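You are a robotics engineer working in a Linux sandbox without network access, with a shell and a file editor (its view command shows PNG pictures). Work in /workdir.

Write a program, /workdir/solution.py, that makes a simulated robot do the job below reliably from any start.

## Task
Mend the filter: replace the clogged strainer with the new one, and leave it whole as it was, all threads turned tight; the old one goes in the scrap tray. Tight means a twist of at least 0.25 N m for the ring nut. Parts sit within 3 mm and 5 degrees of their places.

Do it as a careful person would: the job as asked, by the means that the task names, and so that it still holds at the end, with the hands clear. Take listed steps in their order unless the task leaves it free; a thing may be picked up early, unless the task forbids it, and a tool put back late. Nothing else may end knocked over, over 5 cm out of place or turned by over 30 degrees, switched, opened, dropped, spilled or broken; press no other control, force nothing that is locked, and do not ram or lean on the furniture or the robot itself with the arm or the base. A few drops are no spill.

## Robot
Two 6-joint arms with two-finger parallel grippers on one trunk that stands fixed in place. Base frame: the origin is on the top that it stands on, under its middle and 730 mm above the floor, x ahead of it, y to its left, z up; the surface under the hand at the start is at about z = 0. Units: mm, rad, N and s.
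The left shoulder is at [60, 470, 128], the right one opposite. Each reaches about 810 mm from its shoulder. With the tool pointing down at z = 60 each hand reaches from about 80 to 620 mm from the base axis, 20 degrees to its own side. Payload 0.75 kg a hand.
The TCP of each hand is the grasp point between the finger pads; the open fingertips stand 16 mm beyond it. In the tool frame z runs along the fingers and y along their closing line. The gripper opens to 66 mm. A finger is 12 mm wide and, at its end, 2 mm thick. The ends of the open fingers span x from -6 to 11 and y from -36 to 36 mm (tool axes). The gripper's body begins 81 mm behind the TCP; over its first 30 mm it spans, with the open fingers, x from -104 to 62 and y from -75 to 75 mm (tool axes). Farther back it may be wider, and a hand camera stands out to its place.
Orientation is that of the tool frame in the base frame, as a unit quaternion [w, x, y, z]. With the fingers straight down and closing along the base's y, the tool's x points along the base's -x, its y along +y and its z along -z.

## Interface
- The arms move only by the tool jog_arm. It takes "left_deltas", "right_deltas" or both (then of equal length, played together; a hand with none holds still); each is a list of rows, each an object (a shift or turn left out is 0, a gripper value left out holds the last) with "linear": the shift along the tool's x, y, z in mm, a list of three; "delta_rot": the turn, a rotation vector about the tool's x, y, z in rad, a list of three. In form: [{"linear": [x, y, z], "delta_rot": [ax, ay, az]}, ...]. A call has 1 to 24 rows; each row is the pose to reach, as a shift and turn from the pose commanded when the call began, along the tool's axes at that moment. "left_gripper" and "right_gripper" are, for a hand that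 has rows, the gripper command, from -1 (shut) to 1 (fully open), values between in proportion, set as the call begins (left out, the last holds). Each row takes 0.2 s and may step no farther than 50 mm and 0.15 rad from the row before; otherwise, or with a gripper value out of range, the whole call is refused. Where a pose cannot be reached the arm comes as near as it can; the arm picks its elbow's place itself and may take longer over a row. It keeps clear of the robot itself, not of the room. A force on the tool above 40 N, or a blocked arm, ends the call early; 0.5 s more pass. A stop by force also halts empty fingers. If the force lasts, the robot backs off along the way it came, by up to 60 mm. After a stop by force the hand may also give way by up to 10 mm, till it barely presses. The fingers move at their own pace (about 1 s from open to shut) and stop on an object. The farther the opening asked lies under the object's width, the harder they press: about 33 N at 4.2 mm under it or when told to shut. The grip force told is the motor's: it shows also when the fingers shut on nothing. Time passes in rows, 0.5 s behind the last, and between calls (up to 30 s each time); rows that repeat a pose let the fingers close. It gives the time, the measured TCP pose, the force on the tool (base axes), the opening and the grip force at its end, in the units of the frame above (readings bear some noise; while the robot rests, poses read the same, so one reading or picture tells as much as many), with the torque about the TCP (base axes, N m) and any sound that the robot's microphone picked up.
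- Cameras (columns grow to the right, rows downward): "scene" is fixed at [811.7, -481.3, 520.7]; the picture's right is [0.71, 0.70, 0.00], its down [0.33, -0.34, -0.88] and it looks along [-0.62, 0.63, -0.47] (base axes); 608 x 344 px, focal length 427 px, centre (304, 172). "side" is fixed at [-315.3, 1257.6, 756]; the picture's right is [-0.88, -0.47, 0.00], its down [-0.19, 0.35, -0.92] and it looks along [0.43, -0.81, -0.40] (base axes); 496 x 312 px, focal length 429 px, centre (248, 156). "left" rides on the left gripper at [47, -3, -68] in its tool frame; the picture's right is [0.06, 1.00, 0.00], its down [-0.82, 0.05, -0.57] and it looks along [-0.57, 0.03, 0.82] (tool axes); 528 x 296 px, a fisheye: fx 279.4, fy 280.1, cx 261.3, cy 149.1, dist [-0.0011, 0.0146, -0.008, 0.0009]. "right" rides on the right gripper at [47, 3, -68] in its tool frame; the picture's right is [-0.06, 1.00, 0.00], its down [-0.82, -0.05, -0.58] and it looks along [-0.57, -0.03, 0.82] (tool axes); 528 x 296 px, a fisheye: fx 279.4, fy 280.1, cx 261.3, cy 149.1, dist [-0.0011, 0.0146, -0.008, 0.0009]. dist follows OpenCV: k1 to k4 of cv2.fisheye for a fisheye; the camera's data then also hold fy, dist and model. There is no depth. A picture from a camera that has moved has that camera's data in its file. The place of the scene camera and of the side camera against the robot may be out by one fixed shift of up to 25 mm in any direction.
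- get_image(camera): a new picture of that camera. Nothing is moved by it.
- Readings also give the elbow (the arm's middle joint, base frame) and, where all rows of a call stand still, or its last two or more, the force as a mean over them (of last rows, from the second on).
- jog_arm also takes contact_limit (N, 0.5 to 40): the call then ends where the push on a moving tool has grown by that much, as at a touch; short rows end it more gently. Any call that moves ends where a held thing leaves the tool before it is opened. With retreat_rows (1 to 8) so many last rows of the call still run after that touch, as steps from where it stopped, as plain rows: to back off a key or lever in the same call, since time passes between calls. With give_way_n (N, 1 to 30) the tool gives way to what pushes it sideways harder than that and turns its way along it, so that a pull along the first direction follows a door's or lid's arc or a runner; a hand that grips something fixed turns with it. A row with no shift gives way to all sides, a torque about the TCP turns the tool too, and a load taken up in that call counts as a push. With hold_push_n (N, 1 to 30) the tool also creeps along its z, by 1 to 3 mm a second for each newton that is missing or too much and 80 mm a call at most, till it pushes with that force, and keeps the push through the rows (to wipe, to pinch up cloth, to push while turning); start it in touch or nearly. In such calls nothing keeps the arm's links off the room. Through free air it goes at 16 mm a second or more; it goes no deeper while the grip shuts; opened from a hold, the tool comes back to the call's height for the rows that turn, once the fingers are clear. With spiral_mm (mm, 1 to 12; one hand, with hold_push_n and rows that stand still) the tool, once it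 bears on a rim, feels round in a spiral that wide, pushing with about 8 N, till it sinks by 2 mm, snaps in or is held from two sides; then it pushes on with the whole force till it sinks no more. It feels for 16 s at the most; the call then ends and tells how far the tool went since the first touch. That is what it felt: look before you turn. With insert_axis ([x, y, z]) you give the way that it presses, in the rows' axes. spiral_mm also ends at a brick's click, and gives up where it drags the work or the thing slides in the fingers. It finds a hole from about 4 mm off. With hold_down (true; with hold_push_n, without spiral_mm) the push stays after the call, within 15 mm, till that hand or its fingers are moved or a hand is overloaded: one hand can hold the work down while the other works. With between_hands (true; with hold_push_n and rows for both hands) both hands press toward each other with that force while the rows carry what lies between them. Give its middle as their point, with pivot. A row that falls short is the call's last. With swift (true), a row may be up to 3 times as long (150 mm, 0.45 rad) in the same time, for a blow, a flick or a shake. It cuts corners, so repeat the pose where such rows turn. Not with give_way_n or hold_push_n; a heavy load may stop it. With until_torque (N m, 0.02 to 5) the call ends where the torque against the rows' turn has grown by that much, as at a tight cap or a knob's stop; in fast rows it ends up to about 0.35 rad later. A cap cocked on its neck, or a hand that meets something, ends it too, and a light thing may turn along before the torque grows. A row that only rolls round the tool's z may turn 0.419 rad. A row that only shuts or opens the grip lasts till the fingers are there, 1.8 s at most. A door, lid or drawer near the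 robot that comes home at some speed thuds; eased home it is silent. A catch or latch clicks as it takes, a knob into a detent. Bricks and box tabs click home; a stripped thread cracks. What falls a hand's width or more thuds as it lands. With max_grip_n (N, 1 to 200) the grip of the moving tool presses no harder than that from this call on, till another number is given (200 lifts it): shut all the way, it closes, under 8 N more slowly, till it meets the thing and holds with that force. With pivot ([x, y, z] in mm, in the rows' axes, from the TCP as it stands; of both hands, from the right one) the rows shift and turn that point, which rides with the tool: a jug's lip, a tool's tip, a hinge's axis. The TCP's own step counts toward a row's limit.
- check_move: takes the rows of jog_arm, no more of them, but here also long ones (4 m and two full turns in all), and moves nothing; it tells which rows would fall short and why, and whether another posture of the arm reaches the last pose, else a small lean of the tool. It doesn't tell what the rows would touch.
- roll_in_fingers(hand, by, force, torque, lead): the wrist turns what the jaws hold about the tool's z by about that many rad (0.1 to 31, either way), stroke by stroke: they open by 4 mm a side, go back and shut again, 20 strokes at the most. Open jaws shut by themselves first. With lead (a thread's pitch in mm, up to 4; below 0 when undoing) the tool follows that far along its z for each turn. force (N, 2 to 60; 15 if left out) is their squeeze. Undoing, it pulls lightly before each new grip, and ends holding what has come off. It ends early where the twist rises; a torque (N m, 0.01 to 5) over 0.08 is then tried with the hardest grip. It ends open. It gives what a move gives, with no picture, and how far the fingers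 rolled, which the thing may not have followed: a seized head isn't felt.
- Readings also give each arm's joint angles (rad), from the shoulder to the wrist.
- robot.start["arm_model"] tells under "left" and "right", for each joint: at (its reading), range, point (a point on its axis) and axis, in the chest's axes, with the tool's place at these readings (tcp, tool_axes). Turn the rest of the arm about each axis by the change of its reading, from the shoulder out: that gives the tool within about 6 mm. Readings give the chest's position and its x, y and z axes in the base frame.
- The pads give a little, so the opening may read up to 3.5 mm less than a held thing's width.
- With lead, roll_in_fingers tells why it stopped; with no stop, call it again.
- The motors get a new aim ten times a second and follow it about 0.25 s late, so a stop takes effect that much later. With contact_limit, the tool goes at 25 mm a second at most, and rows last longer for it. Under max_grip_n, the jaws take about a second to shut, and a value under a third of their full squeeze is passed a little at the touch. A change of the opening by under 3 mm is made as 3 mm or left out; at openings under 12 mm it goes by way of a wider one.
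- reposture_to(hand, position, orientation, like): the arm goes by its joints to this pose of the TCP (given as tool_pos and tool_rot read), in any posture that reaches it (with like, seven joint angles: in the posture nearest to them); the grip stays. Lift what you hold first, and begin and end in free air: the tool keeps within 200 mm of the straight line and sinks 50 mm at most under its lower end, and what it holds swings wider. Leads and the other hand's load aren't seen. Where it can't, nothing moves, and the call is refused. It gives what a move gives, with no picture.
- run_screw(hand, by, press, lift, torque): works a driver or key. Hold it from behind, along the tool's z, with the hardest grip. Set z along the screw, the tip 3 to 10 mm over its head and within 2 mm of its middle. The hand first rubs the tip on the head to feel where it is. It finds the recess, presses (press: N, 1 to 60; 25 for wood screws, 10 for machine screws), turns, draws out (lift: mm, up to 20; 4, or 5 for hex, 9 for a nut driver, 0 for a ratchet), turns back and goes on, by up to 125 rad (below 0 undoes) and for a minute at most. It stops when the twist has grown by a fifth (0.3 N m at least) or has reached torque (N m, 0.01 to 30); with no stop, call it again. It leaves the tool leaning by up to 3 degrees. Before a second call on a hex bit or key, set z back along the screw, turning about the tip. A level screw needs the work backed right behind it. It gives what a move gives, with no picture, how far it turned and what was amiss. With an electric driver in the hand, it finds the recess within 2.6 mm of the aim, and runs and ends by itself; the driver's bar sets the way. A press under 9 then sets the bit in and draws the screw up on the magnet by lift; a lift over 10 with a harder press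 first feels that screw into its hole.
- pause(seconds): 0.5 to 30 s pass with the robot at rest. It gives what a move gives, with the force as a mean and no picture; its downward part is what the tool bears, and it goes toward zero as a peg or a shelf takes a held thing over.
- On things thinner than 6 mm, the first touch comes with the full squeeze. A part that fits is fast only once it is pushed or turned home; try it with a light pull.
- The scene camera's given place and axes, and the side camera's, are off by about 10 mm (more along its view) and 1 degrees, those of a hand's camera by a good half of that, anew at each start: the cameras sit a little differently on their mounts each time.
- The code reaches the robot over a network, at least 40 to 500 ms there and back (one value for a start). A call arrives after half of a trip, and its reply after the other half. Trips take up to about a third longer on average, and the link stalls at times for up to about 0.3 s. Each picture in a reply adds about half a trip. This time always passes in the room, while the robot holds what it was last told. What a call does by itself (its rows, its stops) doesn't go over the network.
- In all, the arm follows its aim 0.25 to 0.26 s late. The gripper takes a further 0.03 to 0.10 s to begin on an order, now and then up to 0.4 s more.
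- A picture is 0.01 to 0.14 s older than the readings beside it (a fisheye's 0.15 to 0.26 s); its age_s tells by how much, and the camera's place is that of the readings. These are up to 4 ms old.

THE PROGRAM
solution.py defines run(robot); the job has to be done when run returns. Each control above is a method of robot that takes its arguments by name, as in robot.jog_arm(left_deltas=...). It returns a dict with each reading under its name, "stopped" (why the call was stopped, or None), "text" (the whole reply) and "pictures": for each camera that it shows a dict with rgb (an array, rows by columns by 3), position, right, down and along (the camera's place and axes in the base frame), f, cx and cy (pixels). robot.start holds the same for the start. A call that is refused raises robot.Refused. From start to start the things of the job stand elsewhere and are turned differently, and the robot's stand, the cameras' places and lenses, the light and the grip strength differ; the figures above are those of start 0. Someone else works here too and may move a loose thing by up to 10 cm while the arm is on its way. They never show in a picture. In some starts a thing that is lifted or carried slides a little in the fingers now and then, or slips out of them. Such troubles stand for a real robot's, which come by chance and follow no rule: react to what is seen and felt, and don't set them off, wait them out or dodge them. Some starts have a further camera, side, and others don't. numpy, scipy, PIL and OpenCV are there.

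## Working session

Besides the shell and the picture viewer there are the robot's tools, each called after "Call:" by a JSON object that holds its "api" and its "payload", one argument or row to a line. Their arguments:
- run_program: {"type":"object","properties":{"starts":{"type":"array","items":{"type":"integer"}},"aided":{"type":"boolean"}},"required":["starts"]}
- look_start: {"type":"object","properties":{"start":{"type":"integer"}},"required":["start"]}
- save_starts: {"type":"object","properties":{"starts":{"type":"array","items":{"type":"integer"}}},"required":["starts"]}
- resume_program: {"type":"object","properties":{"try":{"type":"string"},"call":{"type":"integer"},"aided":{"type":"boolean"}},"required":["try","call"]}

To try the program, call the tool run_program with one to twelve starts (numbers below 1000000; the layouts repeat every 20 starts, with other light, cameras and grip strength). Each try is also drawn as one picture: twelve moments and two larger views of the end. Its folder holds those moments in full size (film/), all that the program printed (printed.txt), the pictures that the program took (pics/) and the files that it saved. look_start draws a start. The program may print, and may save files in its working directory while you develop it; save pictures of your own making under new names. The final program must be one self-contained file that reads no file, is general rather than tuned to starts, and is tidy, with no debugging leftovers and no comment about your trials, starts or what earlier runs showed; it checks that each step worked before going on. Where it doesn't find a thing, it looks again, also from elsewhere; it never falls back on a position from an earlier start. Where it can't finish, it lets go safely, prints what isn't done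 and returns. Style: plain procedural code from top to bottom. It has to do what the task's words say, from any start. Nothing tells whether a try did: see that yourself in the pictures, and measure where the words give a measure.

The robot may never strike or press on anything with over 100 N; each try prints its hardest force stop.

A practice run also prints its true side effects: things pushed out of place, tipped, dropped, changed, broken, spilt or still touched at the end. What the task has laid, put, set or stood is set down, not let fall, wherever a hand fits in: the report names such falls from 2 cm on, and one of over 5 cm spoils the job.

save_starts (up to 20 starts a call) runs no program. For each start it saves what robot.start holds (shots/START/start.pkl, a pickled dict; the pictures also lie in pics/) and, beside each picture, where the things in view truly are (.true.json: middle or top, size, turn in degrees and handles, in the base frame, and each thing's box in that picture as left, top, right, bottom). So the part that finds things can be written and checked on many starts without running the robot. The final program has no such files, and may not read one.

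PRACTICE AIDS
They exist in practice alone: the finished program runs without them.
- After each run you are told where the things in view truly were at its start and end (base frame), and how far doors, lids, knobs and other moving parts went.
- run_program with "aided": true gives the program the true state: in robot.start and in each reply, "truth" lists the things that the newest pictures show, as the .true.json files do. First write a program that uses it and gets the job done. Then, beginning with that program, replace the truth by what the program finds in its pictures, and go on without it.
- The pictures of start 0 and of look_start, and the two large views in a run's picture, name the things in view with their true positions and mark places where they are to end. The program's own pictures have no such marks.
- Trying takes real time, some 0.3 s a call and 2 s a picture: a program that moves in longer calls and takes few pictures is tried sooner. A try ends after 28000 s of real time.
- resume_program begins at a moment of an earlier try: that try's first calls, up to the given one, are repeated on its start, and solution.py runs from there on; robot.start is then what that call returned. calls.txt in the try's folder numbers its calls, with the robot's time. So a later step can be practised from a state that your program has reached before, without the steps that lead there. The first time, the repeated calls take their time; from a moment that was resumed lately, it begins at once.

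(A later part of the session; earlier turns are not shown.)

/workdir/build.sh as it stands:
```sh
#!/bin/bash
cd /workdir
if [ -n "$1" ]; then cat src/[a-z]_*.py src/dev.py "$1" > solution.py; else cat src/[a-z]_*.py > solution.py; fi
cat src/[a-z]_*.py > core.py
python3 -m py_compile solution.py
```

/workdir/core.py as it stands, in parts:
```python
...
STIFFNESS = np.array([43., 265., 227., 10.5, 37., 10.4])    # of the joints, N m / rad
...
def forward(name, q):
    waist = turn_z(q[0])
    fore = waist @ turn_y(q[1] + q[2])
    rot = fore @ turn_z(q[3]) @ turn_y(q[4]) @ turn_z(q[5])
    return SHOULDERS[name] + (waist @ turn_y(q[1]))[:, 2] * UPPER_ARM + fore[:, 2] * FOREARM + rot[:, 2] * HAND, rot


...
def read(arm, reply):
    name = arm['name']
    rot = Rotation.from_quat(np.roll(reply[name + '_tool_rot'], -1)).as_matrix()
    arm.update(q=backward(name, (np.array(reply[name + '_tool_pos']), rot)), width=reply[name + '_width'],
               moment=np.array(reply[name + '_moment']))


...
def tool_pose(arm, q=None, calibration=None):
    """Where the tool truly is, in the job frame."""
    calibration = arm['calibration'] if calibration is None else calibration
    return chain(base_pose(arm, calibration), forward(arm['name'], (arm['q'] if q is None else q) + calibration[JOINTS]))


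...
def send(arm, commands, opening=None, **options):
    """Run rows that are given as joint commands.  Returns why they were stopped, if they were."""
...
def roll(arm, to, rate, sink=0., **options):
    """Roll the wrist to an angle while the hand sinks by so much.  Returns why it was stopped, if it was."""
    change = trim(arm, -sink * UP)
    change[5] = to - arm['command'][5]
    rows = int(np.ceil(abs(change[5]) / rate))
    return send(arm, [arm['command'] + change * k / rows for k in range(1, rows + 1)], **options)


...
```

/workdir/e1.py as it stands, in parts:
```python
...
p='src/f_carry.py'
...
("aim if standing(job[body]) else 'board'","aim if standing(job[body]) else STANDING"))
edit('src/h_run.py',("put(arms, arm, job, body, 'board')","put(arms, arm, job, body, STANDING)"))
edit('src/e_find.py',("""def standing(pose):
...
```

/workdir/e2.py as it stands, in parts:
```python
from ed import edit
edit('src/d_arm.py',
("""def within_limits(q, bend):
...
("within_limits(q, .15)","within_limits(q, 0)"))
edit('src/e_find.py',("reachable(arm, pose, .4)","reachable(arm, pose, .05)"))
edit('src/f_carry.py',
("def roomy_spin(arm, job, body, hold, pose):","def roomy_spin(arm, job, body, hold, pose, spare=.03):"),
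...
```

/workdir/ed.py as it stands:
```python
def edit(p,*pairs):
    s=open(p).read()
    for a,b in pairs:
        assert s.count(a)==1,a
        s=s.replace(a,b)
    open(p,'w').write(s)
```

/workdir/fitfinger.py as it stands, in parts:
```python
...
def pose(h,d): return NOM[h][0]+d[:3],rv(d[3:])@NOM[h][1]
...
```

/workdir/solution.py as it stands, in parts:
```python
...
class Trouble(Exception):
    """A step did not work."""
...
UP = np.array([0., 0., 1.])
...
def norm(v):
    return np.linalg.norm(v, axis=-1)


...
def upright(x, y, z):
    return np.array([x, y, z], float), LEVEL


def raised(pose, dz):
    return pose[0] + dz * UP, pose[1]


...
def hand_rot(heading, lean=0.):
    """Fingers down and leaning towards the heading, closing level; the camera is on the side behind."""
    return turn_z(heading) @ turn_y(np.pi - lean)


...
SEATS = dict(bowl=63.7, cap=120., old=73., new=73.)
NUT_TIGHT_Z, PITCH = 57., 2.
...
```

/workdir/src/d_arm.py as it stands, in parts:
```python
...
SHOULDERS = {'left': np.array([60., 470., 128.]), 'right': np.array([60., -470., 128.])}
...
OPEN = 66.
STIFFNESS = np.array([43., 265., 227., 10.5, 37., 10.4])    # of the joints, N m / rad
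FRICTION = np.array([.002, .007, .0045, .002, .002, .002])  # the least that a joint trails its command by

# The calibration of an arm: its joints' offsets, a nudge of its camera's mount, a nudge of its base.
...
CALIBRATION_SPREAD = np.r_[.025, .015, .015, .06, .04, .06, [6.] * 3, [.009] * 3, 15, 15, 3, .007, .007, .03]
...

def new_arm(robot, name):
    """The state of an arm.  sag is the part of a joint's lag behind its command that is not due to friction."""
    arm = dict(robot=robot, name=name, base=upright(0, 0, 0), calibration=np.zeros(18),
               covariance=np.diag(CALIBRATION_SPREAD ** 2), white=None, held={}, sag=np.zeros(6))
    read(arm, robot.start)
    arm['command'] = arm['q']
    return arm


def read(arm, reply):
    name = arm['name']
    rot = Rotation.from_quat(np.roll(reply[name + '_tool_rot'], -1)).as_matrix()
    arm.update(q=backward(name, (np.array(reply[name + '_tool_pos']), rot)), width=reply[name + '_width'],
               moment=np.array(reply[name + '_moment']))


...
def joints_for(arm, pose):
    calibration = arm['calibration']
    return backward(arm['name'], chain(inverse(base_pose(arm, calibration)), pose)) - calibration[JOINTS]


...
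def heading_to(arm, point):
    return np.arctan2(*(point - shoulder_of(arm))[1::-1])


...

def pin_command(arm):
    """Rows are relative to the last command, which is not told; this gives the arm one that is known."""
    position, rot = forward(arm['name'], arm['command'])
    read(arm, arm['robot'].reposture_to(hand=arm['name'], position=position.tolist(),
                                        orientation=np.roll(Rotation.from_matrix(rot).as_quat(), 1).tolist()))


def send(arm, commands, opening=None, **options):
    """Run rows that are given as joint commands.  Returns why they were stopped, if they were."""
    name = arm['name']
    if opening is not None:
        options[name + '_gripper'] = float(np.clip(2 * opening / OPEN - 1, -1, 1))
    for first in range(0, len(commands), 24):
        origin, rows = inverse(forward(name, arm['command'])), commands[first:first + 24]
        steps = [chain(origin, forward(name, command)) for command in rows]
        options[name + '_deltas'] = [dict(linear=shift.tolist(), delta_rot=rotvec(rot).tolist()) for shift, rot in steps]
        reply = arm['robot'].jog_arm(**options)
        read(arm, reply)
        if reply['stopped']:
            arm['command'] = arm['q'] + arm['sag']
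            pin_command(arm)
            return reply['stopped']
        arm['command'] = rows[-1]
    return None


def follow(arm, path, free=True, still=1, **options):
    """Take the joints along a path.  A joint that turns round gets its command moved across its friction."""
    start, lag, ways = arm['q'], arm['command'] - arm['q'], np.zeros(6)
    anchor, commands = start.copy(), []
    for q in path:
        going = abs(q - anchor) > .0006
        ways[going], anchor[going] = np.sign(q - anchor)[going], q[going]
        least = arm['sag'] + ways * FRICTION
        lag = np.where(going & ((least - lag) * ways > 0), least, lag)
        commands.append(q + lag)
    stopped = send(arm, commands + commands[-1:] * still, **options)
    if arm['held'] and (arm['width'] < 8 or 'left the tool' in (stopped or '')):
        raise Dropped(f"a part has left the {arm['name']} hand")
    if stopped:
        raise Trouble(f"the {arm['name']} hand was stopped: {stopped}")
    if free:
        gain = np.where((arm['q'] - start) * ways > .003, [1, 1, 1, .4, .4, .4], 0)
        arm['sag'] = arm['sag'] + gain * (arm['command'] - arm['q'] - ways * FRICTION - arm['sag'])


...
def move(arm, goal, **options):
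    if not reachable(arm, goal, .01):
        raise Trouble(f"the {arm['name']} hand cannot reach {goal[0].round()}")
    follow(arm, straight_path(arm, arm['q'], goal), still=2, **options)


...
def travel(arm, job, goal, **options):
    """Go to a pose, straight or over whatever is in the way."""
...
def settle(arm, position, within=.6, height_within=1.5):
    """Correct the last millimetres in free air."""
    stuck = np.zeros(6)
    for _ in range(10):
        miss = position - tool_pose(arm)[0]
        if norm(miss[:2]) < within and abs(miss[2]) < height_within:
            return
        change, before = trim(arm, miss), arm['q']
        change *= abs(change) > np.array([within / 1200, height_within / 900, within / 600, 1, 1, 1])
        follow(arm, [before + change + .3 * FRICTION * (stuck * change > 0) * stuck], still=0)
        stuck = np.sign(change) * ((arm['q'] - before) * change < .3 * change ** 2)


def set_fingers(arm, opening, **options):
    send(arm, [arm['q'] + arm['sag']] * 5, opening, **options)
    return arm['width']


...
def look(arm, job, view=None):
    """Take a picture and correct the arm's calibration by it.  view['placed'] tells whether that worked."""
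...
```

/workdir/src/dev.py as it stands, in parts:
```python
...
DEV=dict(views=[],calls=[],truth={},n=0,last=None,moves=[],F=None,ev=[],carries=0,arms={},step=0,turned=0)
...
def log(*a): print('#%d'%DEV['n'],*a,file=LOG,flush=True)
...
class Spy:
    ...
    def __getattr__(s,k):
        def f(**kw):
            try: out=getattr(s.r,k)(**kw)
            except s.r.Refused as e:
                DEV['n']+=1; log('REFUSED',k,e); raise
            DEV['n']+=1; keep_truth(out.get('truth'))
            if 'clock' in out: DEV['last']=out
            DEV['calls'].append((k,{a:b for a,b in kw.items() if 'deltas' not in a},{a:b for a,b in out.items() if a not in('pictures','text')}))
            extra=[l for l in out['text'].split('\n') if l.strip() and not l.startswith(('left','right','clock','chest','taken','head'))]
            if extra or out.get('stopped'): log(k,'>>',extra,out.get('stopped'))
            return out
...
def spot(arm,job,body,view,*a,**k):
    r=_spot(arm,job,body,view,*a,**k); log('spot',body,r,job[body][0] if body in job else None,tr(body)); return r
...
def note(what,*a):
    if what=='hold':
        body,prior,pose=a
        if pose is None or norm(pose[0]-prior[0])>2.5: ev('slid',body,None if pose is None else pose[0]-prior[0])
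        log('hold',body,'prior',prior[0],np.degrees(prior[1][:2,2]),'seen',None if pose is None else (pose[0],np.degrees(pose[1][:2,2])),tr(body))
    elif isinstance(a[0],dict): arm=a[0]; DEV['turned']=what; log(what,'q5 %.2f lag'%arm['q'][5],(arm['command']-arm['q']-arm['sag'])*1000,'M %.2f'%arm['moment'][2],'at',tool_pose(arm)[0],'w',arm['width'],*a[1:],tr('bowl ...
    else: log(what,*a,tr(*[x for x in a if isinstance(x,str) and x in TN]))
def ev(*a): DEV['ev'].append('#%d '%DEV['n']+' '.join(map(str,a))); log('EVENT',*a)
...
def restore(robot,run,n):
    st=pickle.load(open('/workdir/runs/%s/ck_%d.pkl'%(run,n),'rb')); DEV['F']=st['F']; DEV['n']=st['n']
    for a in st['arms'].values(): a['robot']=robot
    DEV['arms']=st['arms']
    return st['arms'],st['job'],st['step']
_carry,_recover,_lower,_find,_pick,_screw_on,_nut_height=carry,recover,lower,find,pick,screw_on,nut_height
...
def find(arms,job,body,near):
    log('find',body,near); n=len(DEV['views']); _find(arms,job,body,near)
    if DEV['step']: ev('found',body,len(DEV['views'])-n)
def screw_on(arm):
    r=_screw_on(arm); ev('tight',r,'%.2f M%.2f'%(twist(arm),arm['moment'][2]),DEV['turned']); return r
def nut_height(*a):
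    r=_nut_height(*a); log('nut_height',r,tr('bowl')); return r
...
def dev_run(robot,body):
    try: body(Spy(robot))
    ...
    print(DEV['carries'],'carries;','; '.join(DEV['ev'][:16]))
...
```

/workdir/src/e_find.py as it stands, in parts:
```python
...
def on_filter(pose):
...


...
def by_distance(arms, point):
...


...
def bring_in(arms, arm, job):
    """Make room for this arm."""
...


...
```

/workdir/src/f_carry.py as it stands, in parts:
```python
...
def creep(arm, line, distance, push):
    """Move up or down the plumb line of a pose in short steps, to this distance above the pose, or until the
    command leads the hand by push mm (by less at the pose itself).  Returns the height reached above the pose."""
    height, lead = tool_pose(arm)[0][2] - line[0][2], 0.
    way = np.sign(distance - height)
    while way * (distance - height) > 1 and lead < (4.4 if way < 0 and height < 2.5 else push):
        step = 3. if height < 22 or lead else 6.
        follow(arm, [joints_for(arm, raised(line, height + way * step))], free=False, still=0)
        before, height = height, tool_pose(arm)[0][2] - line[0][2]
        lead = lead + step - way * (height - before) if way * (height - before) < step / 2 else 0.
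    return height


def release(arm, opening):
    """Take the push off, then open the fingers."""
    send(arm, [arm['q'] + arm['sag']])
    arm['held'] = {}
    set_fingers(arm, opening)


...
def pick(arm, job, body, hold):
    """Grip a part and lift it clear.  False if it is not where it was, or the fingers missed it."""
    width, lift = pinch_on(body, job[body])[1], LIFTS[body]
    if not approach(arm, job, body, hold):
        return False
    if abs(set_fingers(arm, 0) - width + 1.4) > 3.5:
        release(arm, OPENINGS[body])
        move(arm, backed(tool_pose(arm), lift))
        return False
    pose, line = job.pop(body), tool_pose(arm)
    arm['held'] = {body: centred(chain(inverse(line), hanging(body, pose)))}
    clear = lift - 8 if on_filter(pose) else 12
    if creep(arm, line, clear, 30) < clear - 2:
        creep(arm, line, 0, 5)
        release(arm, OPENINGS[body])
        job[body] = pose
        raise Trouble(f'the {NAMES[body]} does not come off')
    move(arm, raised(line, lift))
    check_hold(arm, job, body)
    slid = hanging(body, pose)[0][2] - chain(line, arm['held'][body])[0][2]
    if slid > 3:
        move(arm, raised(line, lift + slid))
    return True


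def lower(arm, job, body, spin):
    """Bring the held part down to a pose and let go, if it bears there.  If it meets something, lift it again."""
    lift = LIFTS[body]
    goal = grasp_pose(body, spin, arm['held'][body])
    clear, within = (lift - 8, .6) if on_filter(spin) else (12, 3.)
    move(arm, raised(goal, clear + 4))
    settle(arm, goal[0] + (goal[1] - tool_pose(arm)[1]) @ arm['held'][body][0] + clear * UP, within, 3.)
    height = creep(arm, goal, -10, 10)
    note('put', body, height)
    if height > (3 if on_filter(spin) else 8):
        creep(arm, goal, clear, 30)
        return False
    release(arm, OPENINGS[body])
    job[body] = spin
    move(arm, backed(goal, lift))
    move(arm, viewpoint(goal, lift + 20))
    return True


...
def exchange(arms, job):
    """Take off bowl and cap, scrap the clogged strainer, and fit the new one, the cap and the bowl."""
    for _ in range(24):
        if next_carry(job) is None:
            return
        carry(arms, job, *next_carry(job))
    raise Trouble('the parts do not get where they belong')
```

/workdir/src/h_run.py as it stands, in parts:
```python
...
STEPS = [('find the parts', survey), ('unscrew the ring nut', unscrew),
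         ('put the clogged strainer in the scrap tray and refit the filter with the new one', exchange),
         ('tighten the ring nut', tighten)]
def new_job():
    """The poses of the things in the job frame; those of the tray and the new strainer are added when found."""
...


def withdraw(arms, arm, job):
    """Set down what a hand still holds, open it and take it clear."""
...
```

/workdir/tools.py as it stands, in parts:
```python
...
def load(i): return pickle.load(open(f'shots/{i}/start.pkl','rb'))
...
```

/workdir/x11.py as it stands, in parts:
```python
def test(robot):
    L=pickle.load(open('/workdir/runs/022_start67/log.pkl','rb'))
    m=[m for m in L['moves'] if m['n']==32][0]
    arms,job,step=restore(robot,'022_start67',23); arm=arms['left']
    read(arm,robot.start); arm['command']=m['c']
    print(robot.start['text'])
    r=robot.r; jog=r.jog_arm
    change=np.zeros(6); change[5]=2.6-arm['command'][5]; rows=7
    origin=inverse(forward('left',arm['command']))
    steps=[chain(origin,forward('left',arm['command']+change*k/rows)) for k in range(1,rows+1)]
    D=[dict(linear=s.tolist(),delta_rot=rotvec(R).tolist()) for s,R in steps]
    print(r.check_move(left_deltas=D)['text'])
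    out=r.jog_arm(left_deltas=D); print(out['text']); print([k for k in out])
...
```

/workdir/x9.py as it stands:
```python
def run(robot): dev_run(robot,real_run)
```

View /workdir/runs/023_start67/film.png

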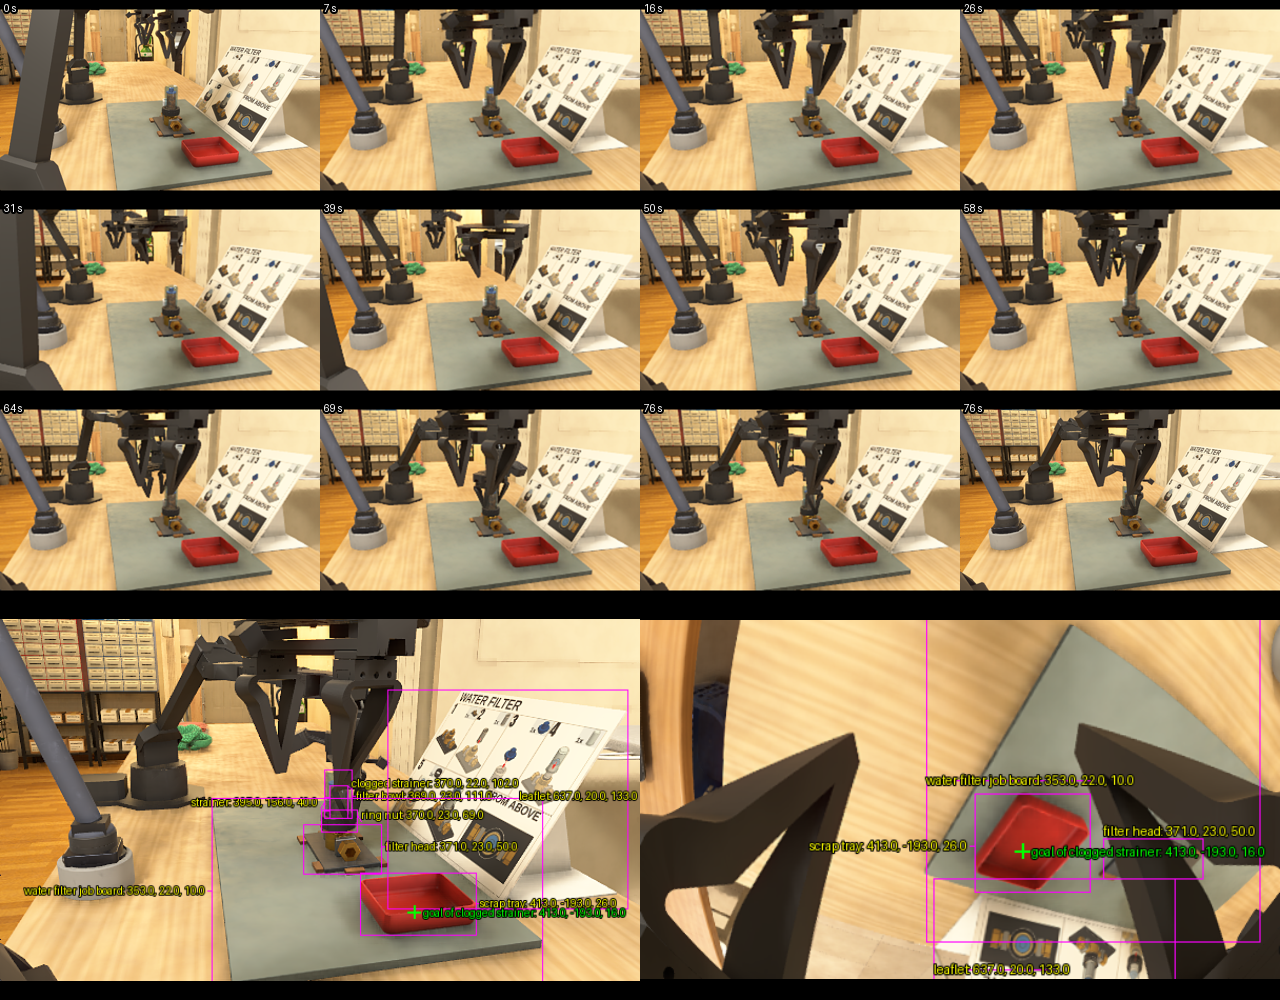

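```bash
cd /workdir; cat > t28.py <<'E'
import pickle,sys,glob,numpy as np
from core import *
np.set_printoptions(suppress=True,linewidth=200,precision=1,floatmode='fixed')
R=[]
for i,f in enumerate(sorted(glob.glob('runs/02[12]_start*/log.pkl'))):
    if '022_start67' in f: continue
    for m in pickle.load(open(f,'rb'))['moves']:
        if not m['k'].get('free',True) and (not m['held'] or abs(m['F'][2])>11): continue
        P=np.vstack([m['q0'],m['path']])
        s=np.zeros(6)
        for j in range(6):
            d=P[-1,j]-P[:,j]; k=np.nonzero(abs(d)>.004)[0]
            if len(k) and (np.diff(P[k[-1]:,j])*d[k[-1]]>=-1e-6).all() and (m['q'][j]-m['q0'][j])*np.sign(d[k[-1]])>.004 : s[j]=np.sign(d[k[-1]])
        R.append((f[5:-8]+m['name'][0],m['q'],m['c']-m['q'],s,len(m['path']),m['held']))
pickle.dump(R,open('fr.pkl','wb'))
ids=sorted({r[0] for r in R}); q=np.array([r[1] for r in R]); lag=np.array([r[2] for r in R])*1e3; S=np.array([r[3] for r in R]); I=np.array([ids.index(r[0]) for r in R]); N=np.array([r[4] for r in R])
a,b,c=q[:,1],q[:,1]+q[:,2],q[:,1]+q[:,2]+q[:,4]
G=np.c_[np.sin(a),np.cos(a),np.sin(b),np.sin(c),np.cos(c)*np.cos(q[:,5]),np.ones(len(q))]
for j in (0,1,2,3,4,5):
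  for name,sel in (('short',N<=2),('long',N>2)):
    k=(S[:,j]!=0)&sel
    if k.sum()<30: continue
    X=np.c_[G,S[:,j],S[:,j]*np.sin(a),S[:,j]*np.sin(b)][k]; w=np.linalg.lstsq(X,lag[k,j],rcond=None)[0]; r=lag[k,j]-X@w
    fs=np.array([(r*S[k,j])[I[k]==i].mean() for i in range(len(ids)) if (I[k]==i).sum()>10])
    X2=np.c_[X,np.eye(len(ids))[I[k]]*S[k,j][:,None]]; r2=lag[k,j]-X2@np.linalg.lstsq(X2,lag[k,j],rcond=None)[0]
    print(j,name,k.sum(),'w',w,'sd %.1f'%r.std(),'per-arm f sd %.1f'%(fs.std() if len(fs) else 0),'then %.1f'%r2.std())
E
python3 t28.py
```

```text
0 short 88 w [  0.5  -2.4  -2.7   4.7   0.6   3.7  11.9   2.0 -11.4] sd 2.7 per-arm f sd 1.0 then 2.3
0 long 500 w [-0.3 -0.9  1.7  4.2 -4.5 -5.9  3.8  0.1 -1.7] sd 3.1 per-arm f sd 0.9 then 2.9
1 short 976 w [-16.0  -0.8  -9.5  -0.0   0.7   0.2   5.4   7.8   4.4] sd 3.2 per-arm f sd 0.7 then 3.1
1 long 874 w [-17.1 -10.3 -15.3  -6.3   5.7  21.0   3.4   8.0   5.5] sd 3.0 per-arm f sd 0.9 then 2.9
2 short 1719 w [  3.1  -1.3 -14.2  -4.4  -0.6   5.0  -0.4  -5.1  10.7] sd 5.3 per-arm f sd 1.6 then 5.2
2 long 821 w [  1.2   4.5   2.9   0.1   0.1 -15.4   2.0   0.7   5.3] sd 4.8 per-arm f sd 1.2 then 4.6
3 short 205 w [ -0.0   5.4   5.1   4.7  -1.4 -11.3   5.6   2.8  -5.5] sd 2.5 per-arm f sd 0.5 then 2.3
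3 long 272 w [ 1.3  1.9 -3.6 -4.1 12.9 14.7  1.6  0.0 -0.3] sd 2.6 per-arm f sd 0.7 then 2.4
4 short 1708 w [-0.7  5.5  9.1 -2.0  9.4 -4.8  2.6  0.7  0.8] sd 4.5 per-arm f sd 1.2 then 4.4
4 long 873 w [ -3.1 -12.0 -17.6  -2.9   4.7  33.6  13.9   0.3 -10.7] sd 4.0 per-arm f sd 1.1 then 4.0
5 short 350 w [ 0.3 -1.9  6.7  1.9 10.3  4.4  7.6  3.9 -7.7] sd 3.9 per-arm f sd 0.6 then 3.7
5 long 398 w [  0.4   0.5  11.5  12.7 -18.7 -32.2  -6.2   2.0   7.5] sd 4.6 per-arm f sd 1.2 then 4.4
```

```bash
cd /workdir; cat > t29.py <<'E'
import pickle,numpy as np
from core import *
from scipy.optimize import least_squares
np.set_printoptions(suppress=True,linewidth=200,precision=2,floatmode='fixed')
R=pickle.load(open('fr.pkl','rb'))
ids=sorted({r[0] for r in R}); Q=np.array([r[1] for r in R]); lag=np.array([r[2] for r in R])*1e3; S=np.array([r[3] for r in R]); I=np.array([ids.index(r[0]) for r in R]); N=np.array([r[4] for r in R]); H=np.array([r[5][0] if r[5] else '' for r in R])
a,b=Q[:,1],Q[:,1]+Q[:,2]
rot=np.array([forward('left',np.r_[0,q[1:]])[1] for q in Q]); zx=rot[:,0,2]; xx=rot[:,0,0]; xy=rot[:,1,0]; zy=rot[:,1,2]
def model(p):
    hand=p[2]*zx+p[3]*xx; side=p[2]*zy+p[3]*xy
    tau=np.c_[0*a,p[0]*np.sin(a)+p[1]*np.sin(b)+hand+p[4]*np.cos(a),p[1]*np.sin(b)+hand,-side*np.sin(b),hand,0*a]
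    g=-tau/STIFFNESS*1e3
    return g,p[6:12]+p[5]*abs(g)
def res(p):
    g,f=model(p); return (lag-g-S*f)[S!=0]
r=least_squares(res,[4,2.5,.3,0,0,.4,3,5,3,3,3,3],loss='soft_l1',f_scale=3); print(r.x)
g,f=model(r.x); E=lag-g-S*f
for j in range(6):
    k=S[:,j]!=0
    print(j,'sd %.1f'%E[k,j].std(),'f %.1f..%.1f'%(f[:,j].min(),f[:,j].max()),'per-arm g sd %.1f'%np.std([E[k&(I==i),j].mean() for i in range(len(ids)) if (k&(I==i)).sum()>10]),'f sd %.1f'%np.std([(E*S)[k&(I==i),j].mean() for i in range(len(ids)) if (k&(I==i)).sum()>10]),
      'short %.1f long %.1f'%((E*S)[k&(N<=2),j].mean(),(E*S)[k&(N>2),j].mean()),{h:round(E[k&(H==h),j].mean(),1) for h in ('','bowl','cap','old','new')})
k=(S[:,1]!=0)&(S[:,2]!=0)&(S[:,4]!=0); print(np.corrcoef(E[k][:,[1,2,4]].T))
for lo,hi in ((-1,0),(0,.3),(.3,.6),(.6,.8),(.8,1.2)):
    k=(a>lo)&(a<hi); print(lo,hi,[ '%.1f'%E[k&(S[:,j]==s),j].mean() for j in (1,2) for s in (1,-1)])
E
python3 t29.py 2>&1 | sed 's/np.float64//g'
```

```text
[ 4.39  1.91 -0.02 -0.04  0.84  0.55  2.27  3.37  2.70  1.34  3.14  2.00]
0 sd 3.0 f 2.3..2.3 per-arm g sd 1.1 f sd 0.9 short -0.0 long -0.1 {'': (-0.2), 'bowl': (-1.1), 'cap': (-0.5), 'old': (-1.2), 'new': (0.0)}
1 sd 3.2 f 3.7..16.0 per-arm g sd 0.7 f sd 0.8 short 0.3 long -0.4 {'': (0.3), 'bowl': (-0.6), 'cap': (-0.4), 'old': (0.7), 'new': (0.5)}
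2 sd 5.2 f 6.3..7.4 per-arm g sd 1.5 f sd 1.3 short 0.0 long -0.1 {'': (-0.0), 'bowl': (-0.4), 'cap': (1.5), 'old': (-0.6), 'new': (0.0)}
3 sd 2.6 f 1.3..2.5 per-arm g sd 0.9 f sd 0.5 short 0.2 long -0.2 {'': (-0.0), 'bowl': (0.3), 'cap': (-0.1), 'old': (0.1), 'new': (0.2)}
4 sd 4.4 f 3.5..3.8 per-arm g sd 1.4 f sd 0.9 short 0.1 long -0.1 {'': (0.5), 'bowl': (-0.1), 'cap': (-0.8), 'old': (-0.3), 'new': (-0.8)}
5 sd 4.4 f 2.0..2.0 per-arm g sd 1.6 f sd 0.8 short -0.0 long -0.4 {'': (-1.0), 'bowl': (-1.4), 'cap': (-0.4), 'old': (0.7), 'new': (0.3)}
[[ 1.00 -0.75  0.57]
 [-0.75  1.00 -0.82]
 [ 0.57 -0.82  1.00]]
-1 0 ['-1.0', '0.2', '-0.5', '0.3']
0 0.3 ['0.4', '0.1', '-0.1', '-1.1']
0.3 0.6 ['0.0', '-0.2', '0.6', '-0.0']
0.6 0.8 ['-0.0', '0.2', '-0.5', '0.8']
0.8 1.2 ['0.2', '1.0', '0.4', '0.0']
```

```bash
cd /workdir; cat > x11.py <<'E'
def test(robot):
    L=pickle.load(open('/workdir/runs/022_start67/log.pkl','rb'))
    m=[m for m in L['moves'] if m['n']==32][0]
    arms,job,step=restore(robot,'022_start67',23); arm=arms['left']
    read(arm,robot.start); arm['command']=m['c']
    def show(t): print(t,(arm['command']-arm['q'])*1e3,tool_pose(arm)[0],DEV['last']['left_wrist_force'],DEV['last']['left_moment'][2])
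    roll(arm,2.6,.4); show('rolled')
    send(arm,[arm['command']]*2); show('still')
    send(arm,[arm['command']]*2); show('still')
    roll(arm,0,.2); show('back')
    send(arm,[arm['command']+np.array([0,-.02*k,0,0,0,0]) for k in (1,2,3,3)]); show('up')
def run(robot): dev_run(robot,test)
E
./build.sh x11.py
```

```text
(no output)
```

Call:
{"api": "resume_program", "payload": {
  "try": "022_start67",
  "call": 32
}}

```text
start 67: the program ran to its end; ended at 83 s after 5 calls; force stops 0; side effects: none; picture: runs/024_start67/film.png
truly, at the start (base frame, mm): strainer middle [397.0, 154.0, 40.0], turned 137.0 degrees; swirl cap middle [375.0, 20.0, 132.0], turned -90.0 degrees; filter bowl middle [375.0, 20.0, 109.0], turned -90.0 degrees; ring nut middle [375.0, 20.0, 67.0], turned -90.0 degrees; clogged strainer middle [375.0, 20.0, 101.0], turned -90.0 degrees; scrap tray top [415.0, -195.0, 16.0], turned -90.0 degrees; scrap tray middle [415.0, -195.0, 26.0], turned -90.0 degrees; filter head middle [375.0, 20.0, 49.0], turned -90.0 degrees; water filter job board middle [355.0, 20.0, 10.0], turned -90.0 degrees; leaflet middle [637.0, 20.0, 133.0], turned -90.0 degrees
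truly, at the end (base frame, mm): strainer middle [396.0, 155.0, 40.0], turned 137.0 degrees; swirl cap middle [373.0, 22.0, 132.0], turned -90.0 degrees; filter bowl middle [373.0, 22.0, 109.0], turned -90.0 degrees; ring nut middle [373.0, 22.0, 67.0], turned -91.0 degrees; clogged strainer middle [373.0, 22.0, 101.0], turned -90.0 degrees; scrap tray top [414.0, -194.0, 16.0], turned -90.0 degrees; filter head middle [373.0, 22.0, 49.0], turned -90.0 degrees; water filter job board middle [353.0, 22.0, 10.0], turned -90.0 degrees; scrap tray middle [414.0, -194.0, 26.0], turned -90.0 degrees; leaflet middle [637.0, 20.0, 133.0], turned -90.0 degrees
rolled [-25.3 -24.4   6.7  -7.8  20.5  67.8] [14.0  5.8 83.4] [13.3, -12.4, -2.0] 0.6
still [-25.6 -22.2   3.0  -6.4  23.4  63.5] [13.8  5.8 83.5] [15.4, -17.1, -0.9] 0.59
still [-25.4 -25.0   8.1  -6.5  18.2  61.8] [13.7  5.8 83.5] [14.9, -16.1, -0.9] 0.56
back [  1.4 -23.3  -4.4  -0.3  -2.3  -1.4] [-3.2  1.7 80.7] [7.7, -10.3, 1.6] -0.03
up [  1.7 -39.4  -7.2  -1.5  -1.4  -2.1] [ -2.6   0.8 104.0] [5.9, -8.0, -3.3] 0.02
0 carries;
```

```bash
cd /workdir; rm -rf src_v2; cp -r src src_v2; cat > e3.py <<'E'
from ed import edit
edit('src/d_arm.py',
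("""FRICTION = np.array([.002, .007, .0045, .002, .002, .002])  # the least that a joint trails its command by
""",""),
("""def new_arm(robot, name):
    \"\"\"The state of an arm.  sag is the part of a joint's lag behind its command that is not due to friction.\"\"\"
    arm = dict(robot=robot, name=name, base=upright(0, 0, 0), calibration=np.zeros(18),
               covariance=np.diag(CALIBRATION_SPREAD ** 2), white=None, held={}, sag=np.zeros(6))
    read(arm, robot.start)
    arm['command'] = arm['q']
    return arm
""","""def sag(q):
    \"\"\"How far each joint hangs beyond its command under the arm's weight.\"\"\"
    fore = 1.9 * np.sin(q[1] + q[2])
    return np.array([0, 4.4 * np.sin(q[1]) + .84 * np.cos(q[1]) + fore, fore, 0, 0, 0]) / STIFFNESS


def friction(q):
    \"\"\"How far each joint's command must lead it before it moves.\"\"\"
    return np.array([.0023, .0034, .0027, .0015, .0035, .002]) + .55 * abs(sag(q))


def at_ease(arm):
    \"\"\"The command under which the arm stays where it is and presses on nothing.\"\"\"
    return arm['q'] - sag(arm['q'])


def forget_calibration(arm):
    arm.update(base=upright(0, 0, 0), calibration=np.zeros(18), covariance=np.diag(CALIBRATION_SPREAD ** 2))


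def new_arm(robot, name):
    \"\"\"The state of an arm.  held maps the part in its fingers to that part's pose in the tool frame.\"\"\"
    arm = dict(robot=robot, name=name, white=None, held={})
    forget_calibration(arm)
    read(arm, robot.start)
    arm['command'] = at_ease(arm)
    return arm
"""),
("""               moment=np.array(reply[name + '_moment']))
""","""               support=reply[name + '_wrist_force'][2])
"""),
("""    position, rot = forward(arm['name'], arm['command'])
""","""    arm['command'] = at_ease(arm)
    position, rot = forward(arm['name'], arm['command'])
"""),
("""        if reply['stopped']:
            arm['command'] = arm['q'] + arm['sag']
            pin_command(arm)
            return reply['stopped']
        arm['command'] = rows[-1]
    return None
""","""        arm['command'] = rows[-1]
        if reply['stopped'] or strain(arm) > 32:
            pin_command(arm)
            return reply['stopped'] or 'it is blocked'
    return None
"""),
("""def send(arm,""","""def strain(arm):
    \"\"\"How many mm the command lies from the one at ease; friction alone makes this up to 12.\"\"\"
    return norm(forward(arm['name'], arm['command'])[0] - forward(arm['name'], at_ease(arm))[0])


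def send(arm,"""),
("""def follow(arm, path, free=True, still=1, **options):
    \"\"\"Take the joints along a path.  A joint that turns round gets its command moved across its friction.\"\"\"
    start, lag, ways = arm['q'], arm['command'] - arm['q'], np.zeros(6)
    anchor, commands = start.copy(), []
    for q in path:
        going = abs(q - anchor) > .0006
        ways[going], anchor[going] = np.sign(q - anchor)[going], q[going]
        least = arm['sag'] + ways * FRICTION
        lag = np.where(going & ((least - lag) * ways > 0), least, lag)
        commands.append(q + lag)
""","""def follow(arm, path, still=1, **options):
    \"\"\"Take the joints along a path, each with its command leading by its friction.  In a single step, a joint
    that is already pulled the right way keeps its lead.\"\"\"
    leads, anchor, commands = (arm['command'] - at_ease(arm)) / friction(arm['q']), arm['q'], []
    for q in path:
        ways = np.sign(q - anchor) * (abs(q - anchor) > .0006)
        anchor = np.where(ways, q, anchor)
        leads = np.where(ways * (leads * ways < .85 if len(path) == 1 else 1), .85 * ways, leads)
        commands.append(q - sag(q) + leads * friction(q))
"""),
("""    if free:
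        gain = np.where((arm['q'] - start) * ways > .003, [1, 1, 1, .4, .4, .4], 0)
        arm['sag'] = arm['sag'] + gain * (arm['command'] - arm['q'] - ways * FRICTION - arm['sag'])
""",""),
("""        if norm(miss[:2]) < within and abs(miss[2]) < height_within:
            return
""","""        if norm(miss[:2]) < within and abs(miss[2]) < height_within or strain(arm) > 18:
            return
"""),
("""        follow(arm, [before + change + .3 * FRICTION * (stuck * change > 0) * stuck], still=0)
""","""        follow(arm, [before + change + .15 * friction(before) * (stuck * change > 0) * stuck], still=0)
"""),
("""    \"\"\"Correct the last millimetres in free air.\"\"\"
""","""    \"\"\"Correct the last millimetres, unless something is in the way.\"\"\"
"""),
("""def set_fingers(arm, opening, **options):
    send(arm, [arm['q'] + arm['sag']] * 5, opening, **options)
""","""def set_fingers(arm, opening):
    send(arm, [at_ease(arm)] * 5, opening)
"""))
edit('src/e_find.py',
("""        pin_command(arm)
""","""        forget_calibration(arm)
        pin_command(arm)
"""))
edit('src/f_carry.py',
("""    \"\"\"Move up or down the plumb line of a pose in short steps, to this distance above the pose, or until the
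    command leads the hand by push mm (by less at the pose itself).  Returns the height reached above the pose.\"\"\"
""","""    \"\"\"Move up or down the plumb line of a pose in short steps, to this distance above the pose, or until the hand
    has fallen behind by push mm (by less at the pose itself) or meets a firm force.  Returns the height reached.\"\"\"
"""),
("""        follow(arm, [joints_for(arm, raised(line, height + way * step))], free=False, still=0)
""","""        follow(arm, [joints_for(arm, raised(line, height + way * step))], still=0)
"""),
("""        lead = lead + step - way * (height - before) if way * (height - before) < step / 2 else 0.
""","""        lead = lead + step - way * (height - before) if way * (height - before) < step / 2 else 0.
        if -way * arm['support'] > 12 + push or strain(arm) > 26:
            break
"""),
("send(arm, [arm['q'] + arm['sag']])","send(arm, [at_ease(arm)])"),
("creep(arm, line, clear, 30) <","creep(arm, line, clear, 18) <"),
("creep(arm, goal, clear, 30)","creep(arm, goal, clear, 18)"),
("creep(arm, goal, -10, 10)","creep(arm, goal, -10, 9)"))
E
python3 e3.py; cat > src/g_nut.py <<'E'
# ---------------------------------------------------------------- the ring nut

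STROKE = 2.6        # the wrist rolls between minus and plus this
NUT_GRIP_Z = 85.    # the tool's height at the nut; much lower, the hand would rub on the bowl
NUT_CLEAR_Z = 110.  # here the fingertips are over the nut and cannot catch on it
TIGHT = .55         # N m at the wrist's motor, of which its own friction takes about .1


def beside_nut(arm):
    """The tool pose behind the bowl from which the nut is seen."""
    rot = hand_rot(heading_to(arm, np.zeros(3)))
    return 122 * UP + 70 * rot[:, 0], rot


def over_nut(arm, height):
    """The tool pose on the filter's axis at this height, rolled as the hand is now."""
    return height * UP, hand_rot(np.arctan2(*-tool_pose(arm)[1][1::-1, 0]))


def nut_height(arms, arm, job):
    if not spot(arm, job, 'bowl', look(arm, job)):
        find(arms, job, 'bowl', np.zeros(2))
    if not on_filter(job['bowl']):
        raise Trouble('the ring nut is not on the filter')
    return job['bowl'][0][2]


def roll(arm, to, rate, **options):
    """Roll the wrist to an angle.  Returns why it was stopped, if it was."""
    change = np.r_[np.zeros(5), to - arm['command'][5]]
    rows = int(np.ceil(abs(change[5]) / rate))
    return send(arm, [arm['command'] + change * k / rows for k in range(1, rows + 1)], **options)


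def let_go_of_nut(arm):
    release(arm, OPEN)
    move(arm, over_nut(arm, NUT_CLEAR_Z))


def grip_nut(arm, angle):
    """From over the nut, roll the open fingers to an angle, lower them round the nut and shut them."""
    roll(arm, angle, .4)
    for _ in range(3):
        settle(arm, (NUT_CLEAR_Z - 4) * UP, 1.2, 6.)
        move(arm, over_nut(arm, NUT_GRIP_Z + 2))
        settle(arm, NUT_GRIP_Z * UP, 1., 1.6)
        if tool_pose(arm)[0][2] < NUT_GRIP_Z + 4 and abs(set_fingers(arm, 0) - 56) < 3:
            return
        let_go_of_nut(arm)
    raise Trouble('the fingers do not get round the ring nut')


def twist(arm):
    """The torque with which the wrist turns the nut."""
    return STIFFNESS[5] * (arm['command'][5] - arm['q'][5])


def screw_off(arm, job):
    """Turn the nut back by half a turn more than its height asks for."""
    rise = max(SEATS['bowl'] - job['bowl'][0][2], 0) + PITCH / 2
    for _ in np.arange(0, rise, PITCH * STROKE / np.pi):
        grip_nut(arm, STROKE)
        stopped = roll(arm, -STROKE, .3)
        note('unscrewed', arm)
        let_go_of_nut(arm)
        if stopped:
            return False
    job['bowl'] = upright(0, 0, SEATS['bowl'])
    return True


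def screw_on(arm, job):
    """Turn the nut down under a light push, in ever shorter steps as it nears its seat.  True once it is tight."""
    turned, job['bowl'] = 0., upright(0, 0, NUT_TIGHT_Z + 2)
    while True:
        grip_nut(arm, -STROKE)
        send(arm, [at_ease(arm) + friction(arm['q']) * (0, 1.5, 1.5, 0, 0, 0)])
        while arm['command'][5] < STROKE:
            step = .04 if twist(arm) > .25 else .13 if turned > 13 else .87
            stopped = roll(arm, arm['command'][5] + step, .2, **(dict(until_torque=.4) if step > .2 else {}))
            turned += step
            note('in %.2f' % turned, arm)
            if stopped or twist(arm) > TIGHT or turned > 40:
                return twist(arm) > TIGHT
        let_go_of_nut(arm)


def turn_nut(arms, job, action):
    """Bring the fingers round the bowl from behind, do the action, and go back.  Returns whether the action
    worked and the height at which the nut is then seen."""
    arm = by_distance(arms, np.zeros(2))[0]
    bring_in(arms, arm, job)
    travel(arm, job, beside_nut(arm), opening=OPEN)
    nut_height(arms, arm, job)
    travel(arm, job, beside_nut(arm))
    try:
        move(arm, over_nut(arm, 118))
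        settle(arm, 118 * UP, 1.5, 4.)
        look(arm, job)
        worked = action(arm, job)
    finally:
        let_go_of_nut(arm)
        roll(arm, 0, .4)
        move(arm, (118 * UP, beside_nut(arm)[1]))
        move(arm, beside_nut(arm))
    return worked, nut_height(arms, arm, job)


def unscrew(arms, job):
    for _ in range(3):
        worked, height = turn_nut(arms, job, screw_off)
        if worked and height > SEATS['bowl'] - 1.5:
            return
    raise Trouble('the ring nut does not come loose')


def tighten(arms, job):
    """Screw the nut on until it is both tight and seen on its seat; if it jams on the way, begin again."""
    for _ in range(3):
        worked, height = turn_nut(arms, job, screw_on)
        if worked and height < NUT_TIGHT_Z + 2:
            return
        unscrew(arms, job)
    raise Trouble('the ring nut does not draw tight')


E
cat > e4.py <<'E'
from ed import edit
edit('src/h_run.py',
("""def run(robot):
    arms, job, steps = {name: new_arm(robot, name) for name in SHOULDERS}, new_job(), list(STEPS)
    try:
        while steps:
            steps[0][1](arms, job)
            steps.pop(0)
    except (Trouble, robot.Refused) as trouble:
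        print(f'Stopped: {trouble}.  Not done:', '; '.join(what for what, _ in steps))
    for arm in arms.values():
        try:
            withdraw(arms, arm, job)
        except (Trouble, robot.Refused) as trouble:
            print(f"The {arm['name']} hand is not clear: {trouble}")
""","""def run(robot):
    arms, job, steps = {name: new_arm(robot, name) for name in SHOULDERS}, new_job(), list(STEPS)
    for _ in range(4):
        try:
            while steps:
                steps[0][1](arms, job)
                steps.pop(0)
        except (Trouble, robot.Refused) as trouble:
            print(f'Could not {steps[0][0]}: {trouble}')
        for arm in arms.values():
            try:
                withdraw(arms, arm, job)
            except (Trouble, robot.Refused) as trouble:
                print(f"The {arm['name']} hand is not clear: {trouble}")
        if not steps:
            return
    print('Not done:', '; '.join(what for what, _ in steps))
"""))
edit('src/f_carry.py',("for _ in range(24):","for _ in range(14):"))
edit('src/dev.py',
("(arm['command']-arm['q']-arm['sag'])*1000,'M %.2f'%arm['moment'][2]","(arm['command']-at_ease(arm))*1000,'M %.2f'%DEV['last'][arm['name']+'_moment'][2]"),
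("""def screw_on(arm):
    r=_screw_on(arm); ev('tight',r,'%.2f M%.2f'%(twist(arm),arm['moment'][2]),DEV['turned']); return r
""","""def screw_on(arm,job):
    r=_screw_on(arm,job); ev('tight',r,'%.2f M%.2f'%(twist(arm),DEV['last'][arm['name']+'_moment'][2]),DEV['turned']); return r
"""),
("""if l.strip() and not l.startswith(('left','right','clock','chest','taken','head'))]""","""if l.strip() and not l.startswith(('left_','right_','left joints','right joints','clock','chest','taken','head','stops so far')) and not (k=='get_image' and l.startswith(('left','right')))]"""))
E
python3 e4.py; ./build.sh x9.py; grep -n "sag'\]\|FRICTION\|free=" solution.py; python3 -m pyflakes solution.py 2>&1 | head
```

```text
python3.13: No module named pyflakes
```

```bash
cd /workdir; cat > e5.py <<'E'
from ed import edit
edit('src/g_nut.py',
("""def nut_height(arms, arm, job):
    if not spot(arm, job, 'bowl', look(arm, job)):
        find(arms, job, 'bowl', np.zeros(2))
""","""def go_beside_nut(arms, arm, job):
    bring_in(arms, arm, job)
    travel(arm, job, beside_nut(arm), opening=OPEN)


def nut_height(arms, arm, job):
    go_beside_nut(arms, arm, job)
    if not spot(arm, job, 'bowl', look(arm, job)):
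        find(arms, job, 'bowl', np.zeros(2))
        go_beside_nut(arms, arm, job)
"""),
("""    bring_in(arms, arm, job)
    travel(arm, job, beside_nut(arm), opening=OPEN)
    nut_height(arms, arm, job)
    travel(arm, job, beside_nut(arm))
    try:
        move(arm, over_nut(arm, 118))
        settle(arm, 118 * UP, 1.5, 4.)
        look(arm, job)
        worked""","""    nut_height(arms, arm, job)
    move(arm, over_nut(arm, 118))
    settle(arm, 118 * UP, 1.5, 4.)
    look(arm, job)
    try:
        worked"""),
("""    turned, job['bowl'] = 0., upright(0, 0, NUT_TIGHT_Z + 2)
""","""    turned = max(SEATS['bowl'] - job['bowl'][0][2], 0) / PITCH * 2 * np.pi
    job['bowl'] = upright(0, 0, NUT_TIGHT_Z + 2)
"""))
E
python3 e5.py; ./build.sh x9.py
```

```text
(no output)
```

Call:
{"api": "run_program", "payload": {
  "starts": [67,71,70],
  "aided": true
}}

```text
start 67: the program ran to its end; ended at 685 s after 446 calls; force stops 0; side effects: none; picture: runs/025_start67/film.png
truly, at the start (base frame, mm): strainer middle [397.0, 154.0, 40.0], turned 137.0 degrees; swirl cap middle [375.0, 20.0, 132.0], turned -90.0 degrees; filter bowl middle [375.0, 20.0, 109.0], turned -90.0 degrees; ring nut middle [375.0, 20.0, 67.0], turned -90.0 degrees; clogged strainer middle [375.0, 20.0, 101.0], turned -90.0 degrees; scrap tray top [415.0, -195.0, 16.0], turned -90.0 degrees; scrap tray middle [415.0, -195.0, 26.0], turned -90.0 degrees; filter head middle [375.0, 20.0, 49.0], turned -90.0 degrees; water filter job board middle [355.0, 20.0, 10.0], turned -90.0 degrees; leaflet middle [637.0, 20.0, 133.0], turned -90.0 degrees
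truly, at the end (base frame, mm): strainer middle [375.0, 20.0, 101.0], turned 125.0 degrees; swirl cap middle [376.0, 20.0, 132.0], turned -90.0 degrees; filter bowl middle [375.0, 21.0, 109.0], turned -94.0 degrees; ring nut middle [375.0, 20.0, 67.0], turned -112.0 degrees; clogged strainer middle [416.0, -194.0, 44.0], turned -108.0 degrees; scrap tray top [415.0, -195.0, 16.0], turned -90.0 degrees; scrap tray middle [415.0, -195.0, 26.0], turned -90.0 degrees; filter head middle [375.0, 20.0, 49.0], turned -90.0 degrees
7 carries; #203 MOVED new [ 22.0 134.0] [94.0 93.0] since 202; #204 nopick new; #208 found new 2; #435 tight True 0.56 M0.51 in 20.11

start 71: the program ran to its end; ended at 655 s after 474 calls; force stops 0; side effects: none; picture: runs/025_start71/film.png
truly, at the start (base frame, mm): strainer middle [465.0, -91.0, 40.0], turned -34.0 degrees; swirl cap middle [375.0, -80.0, 132.0], turned -90.0 degrees; filter bowl middle [375.0, -80.0, 109.0], turned -90.0 degrees; ring nut middle [375.0, -80.0, 67.0], turned -90.0 degrees; clogged strainer middle [375.0, -80.0, 101.0], turned -90.0 degrees; scrap tray top [415.0, -295.0, 16.0], turned -90.0 degrees; scrap tray middle [415.0, -295.0, 26.0], turned -90.0 degrees; filter head middle [375.0, -80.0, 49.0], turned -90.0 degrees; water filter job board middle [355.0, -80.0, 10.0], turned -90.0 degrees; leaflet middle [637.0, -80.0, 133.0], turned -90.0 degrees
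truly, at the end (base frame, mm): strainer middle [375.0, -81.0, 101.0], turned -26.0 degrees; swirl cap middle [374.0, -81.0, 132.0], turned -91.0 degrees; filter bowl middle [374.0, -80.0, 109.0], turned -85.0 degrees; ring nut middle [374.0, -81.0, 67.0], turned -90.0 degrees; clogged strainer middle [416.0, -294.0, 44.0], turned -113.0 degrees; scrap tray top [415.0, -295.0, 16.0], turned -90.0 degrees; scrap tray middle [415.0, -295.0, 26.0], turned -90.0 degrees; filter head middle [374.0, -81.0, 49.0], turned -90.0 degrees; water filter job board middle [355.0, -80.0, 10.0], turned -90.0 degrees
6 carries; #465 tight True 0.61 M0.51 in 22.10

start 70: the program ran to its end; ended at 633 s after 463 calls; force stops 0; side effects: none; picture: runs/025_start70/film.png
truly, at the start (base frame, mm): strainer middle [198.0, 169.0, 40.0], turned -135.0 degrees; swirl cap middle [275.0, 20.0, 132.0], turned -90.0 degrees; filter bowl middle [275.0, 20.0, 109.0], turned -90.0 degrees; ring nut middle [275.0, 20.0, 67.0], turned -90.0 degrees; clogged strainer middle [275.0, 20.0, 101.0], turned -90.0 degrees; scrap tray top [315.0, -195.0, 16.0], turned -90.0 degrees; scrap tray middle [315.0, -195.0, 26.0], turned -90.0 degrees; filter head middle [275.0, 20.0, 49.0], turned -90.0 degrees; leaflet middle [537.0, 20.0, 133.0], turned -90.0 degrees; water filter job board middle [255.0, 20.0, 10.0], turned -90.0 degrees
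truly, at the end (base frame, mm): strainer middle [275.0, 20.0, 101.0], turned -135.0 degrees; swirl cap middle [276.0, 19.0, 132.0], turned -96.0 degrees; filter bowl middle [275.0, 20.0, 109.0], turned -90.0 degrees; ring nut middle [275.0, 20.0, 67.0], turned -95.0 degrees; clogged strainer middle [316.0, -193.0, 44.0], turned -110.0 degrees; scrap tray top [315.0, -195.0, 16.0], turned -90.0 degrees; scrap tray middle [315.0, -195.0, 26.0], turned -90.0 degrees; filter head middle [275.0, 20.0, 49.0], turned -90.0 degrees; water filter job board middle [255.0, 20.0, 10.0], turned -90.0 degrees
6 carries; #452 tight True 0.57 M0.59 in 20.37
```

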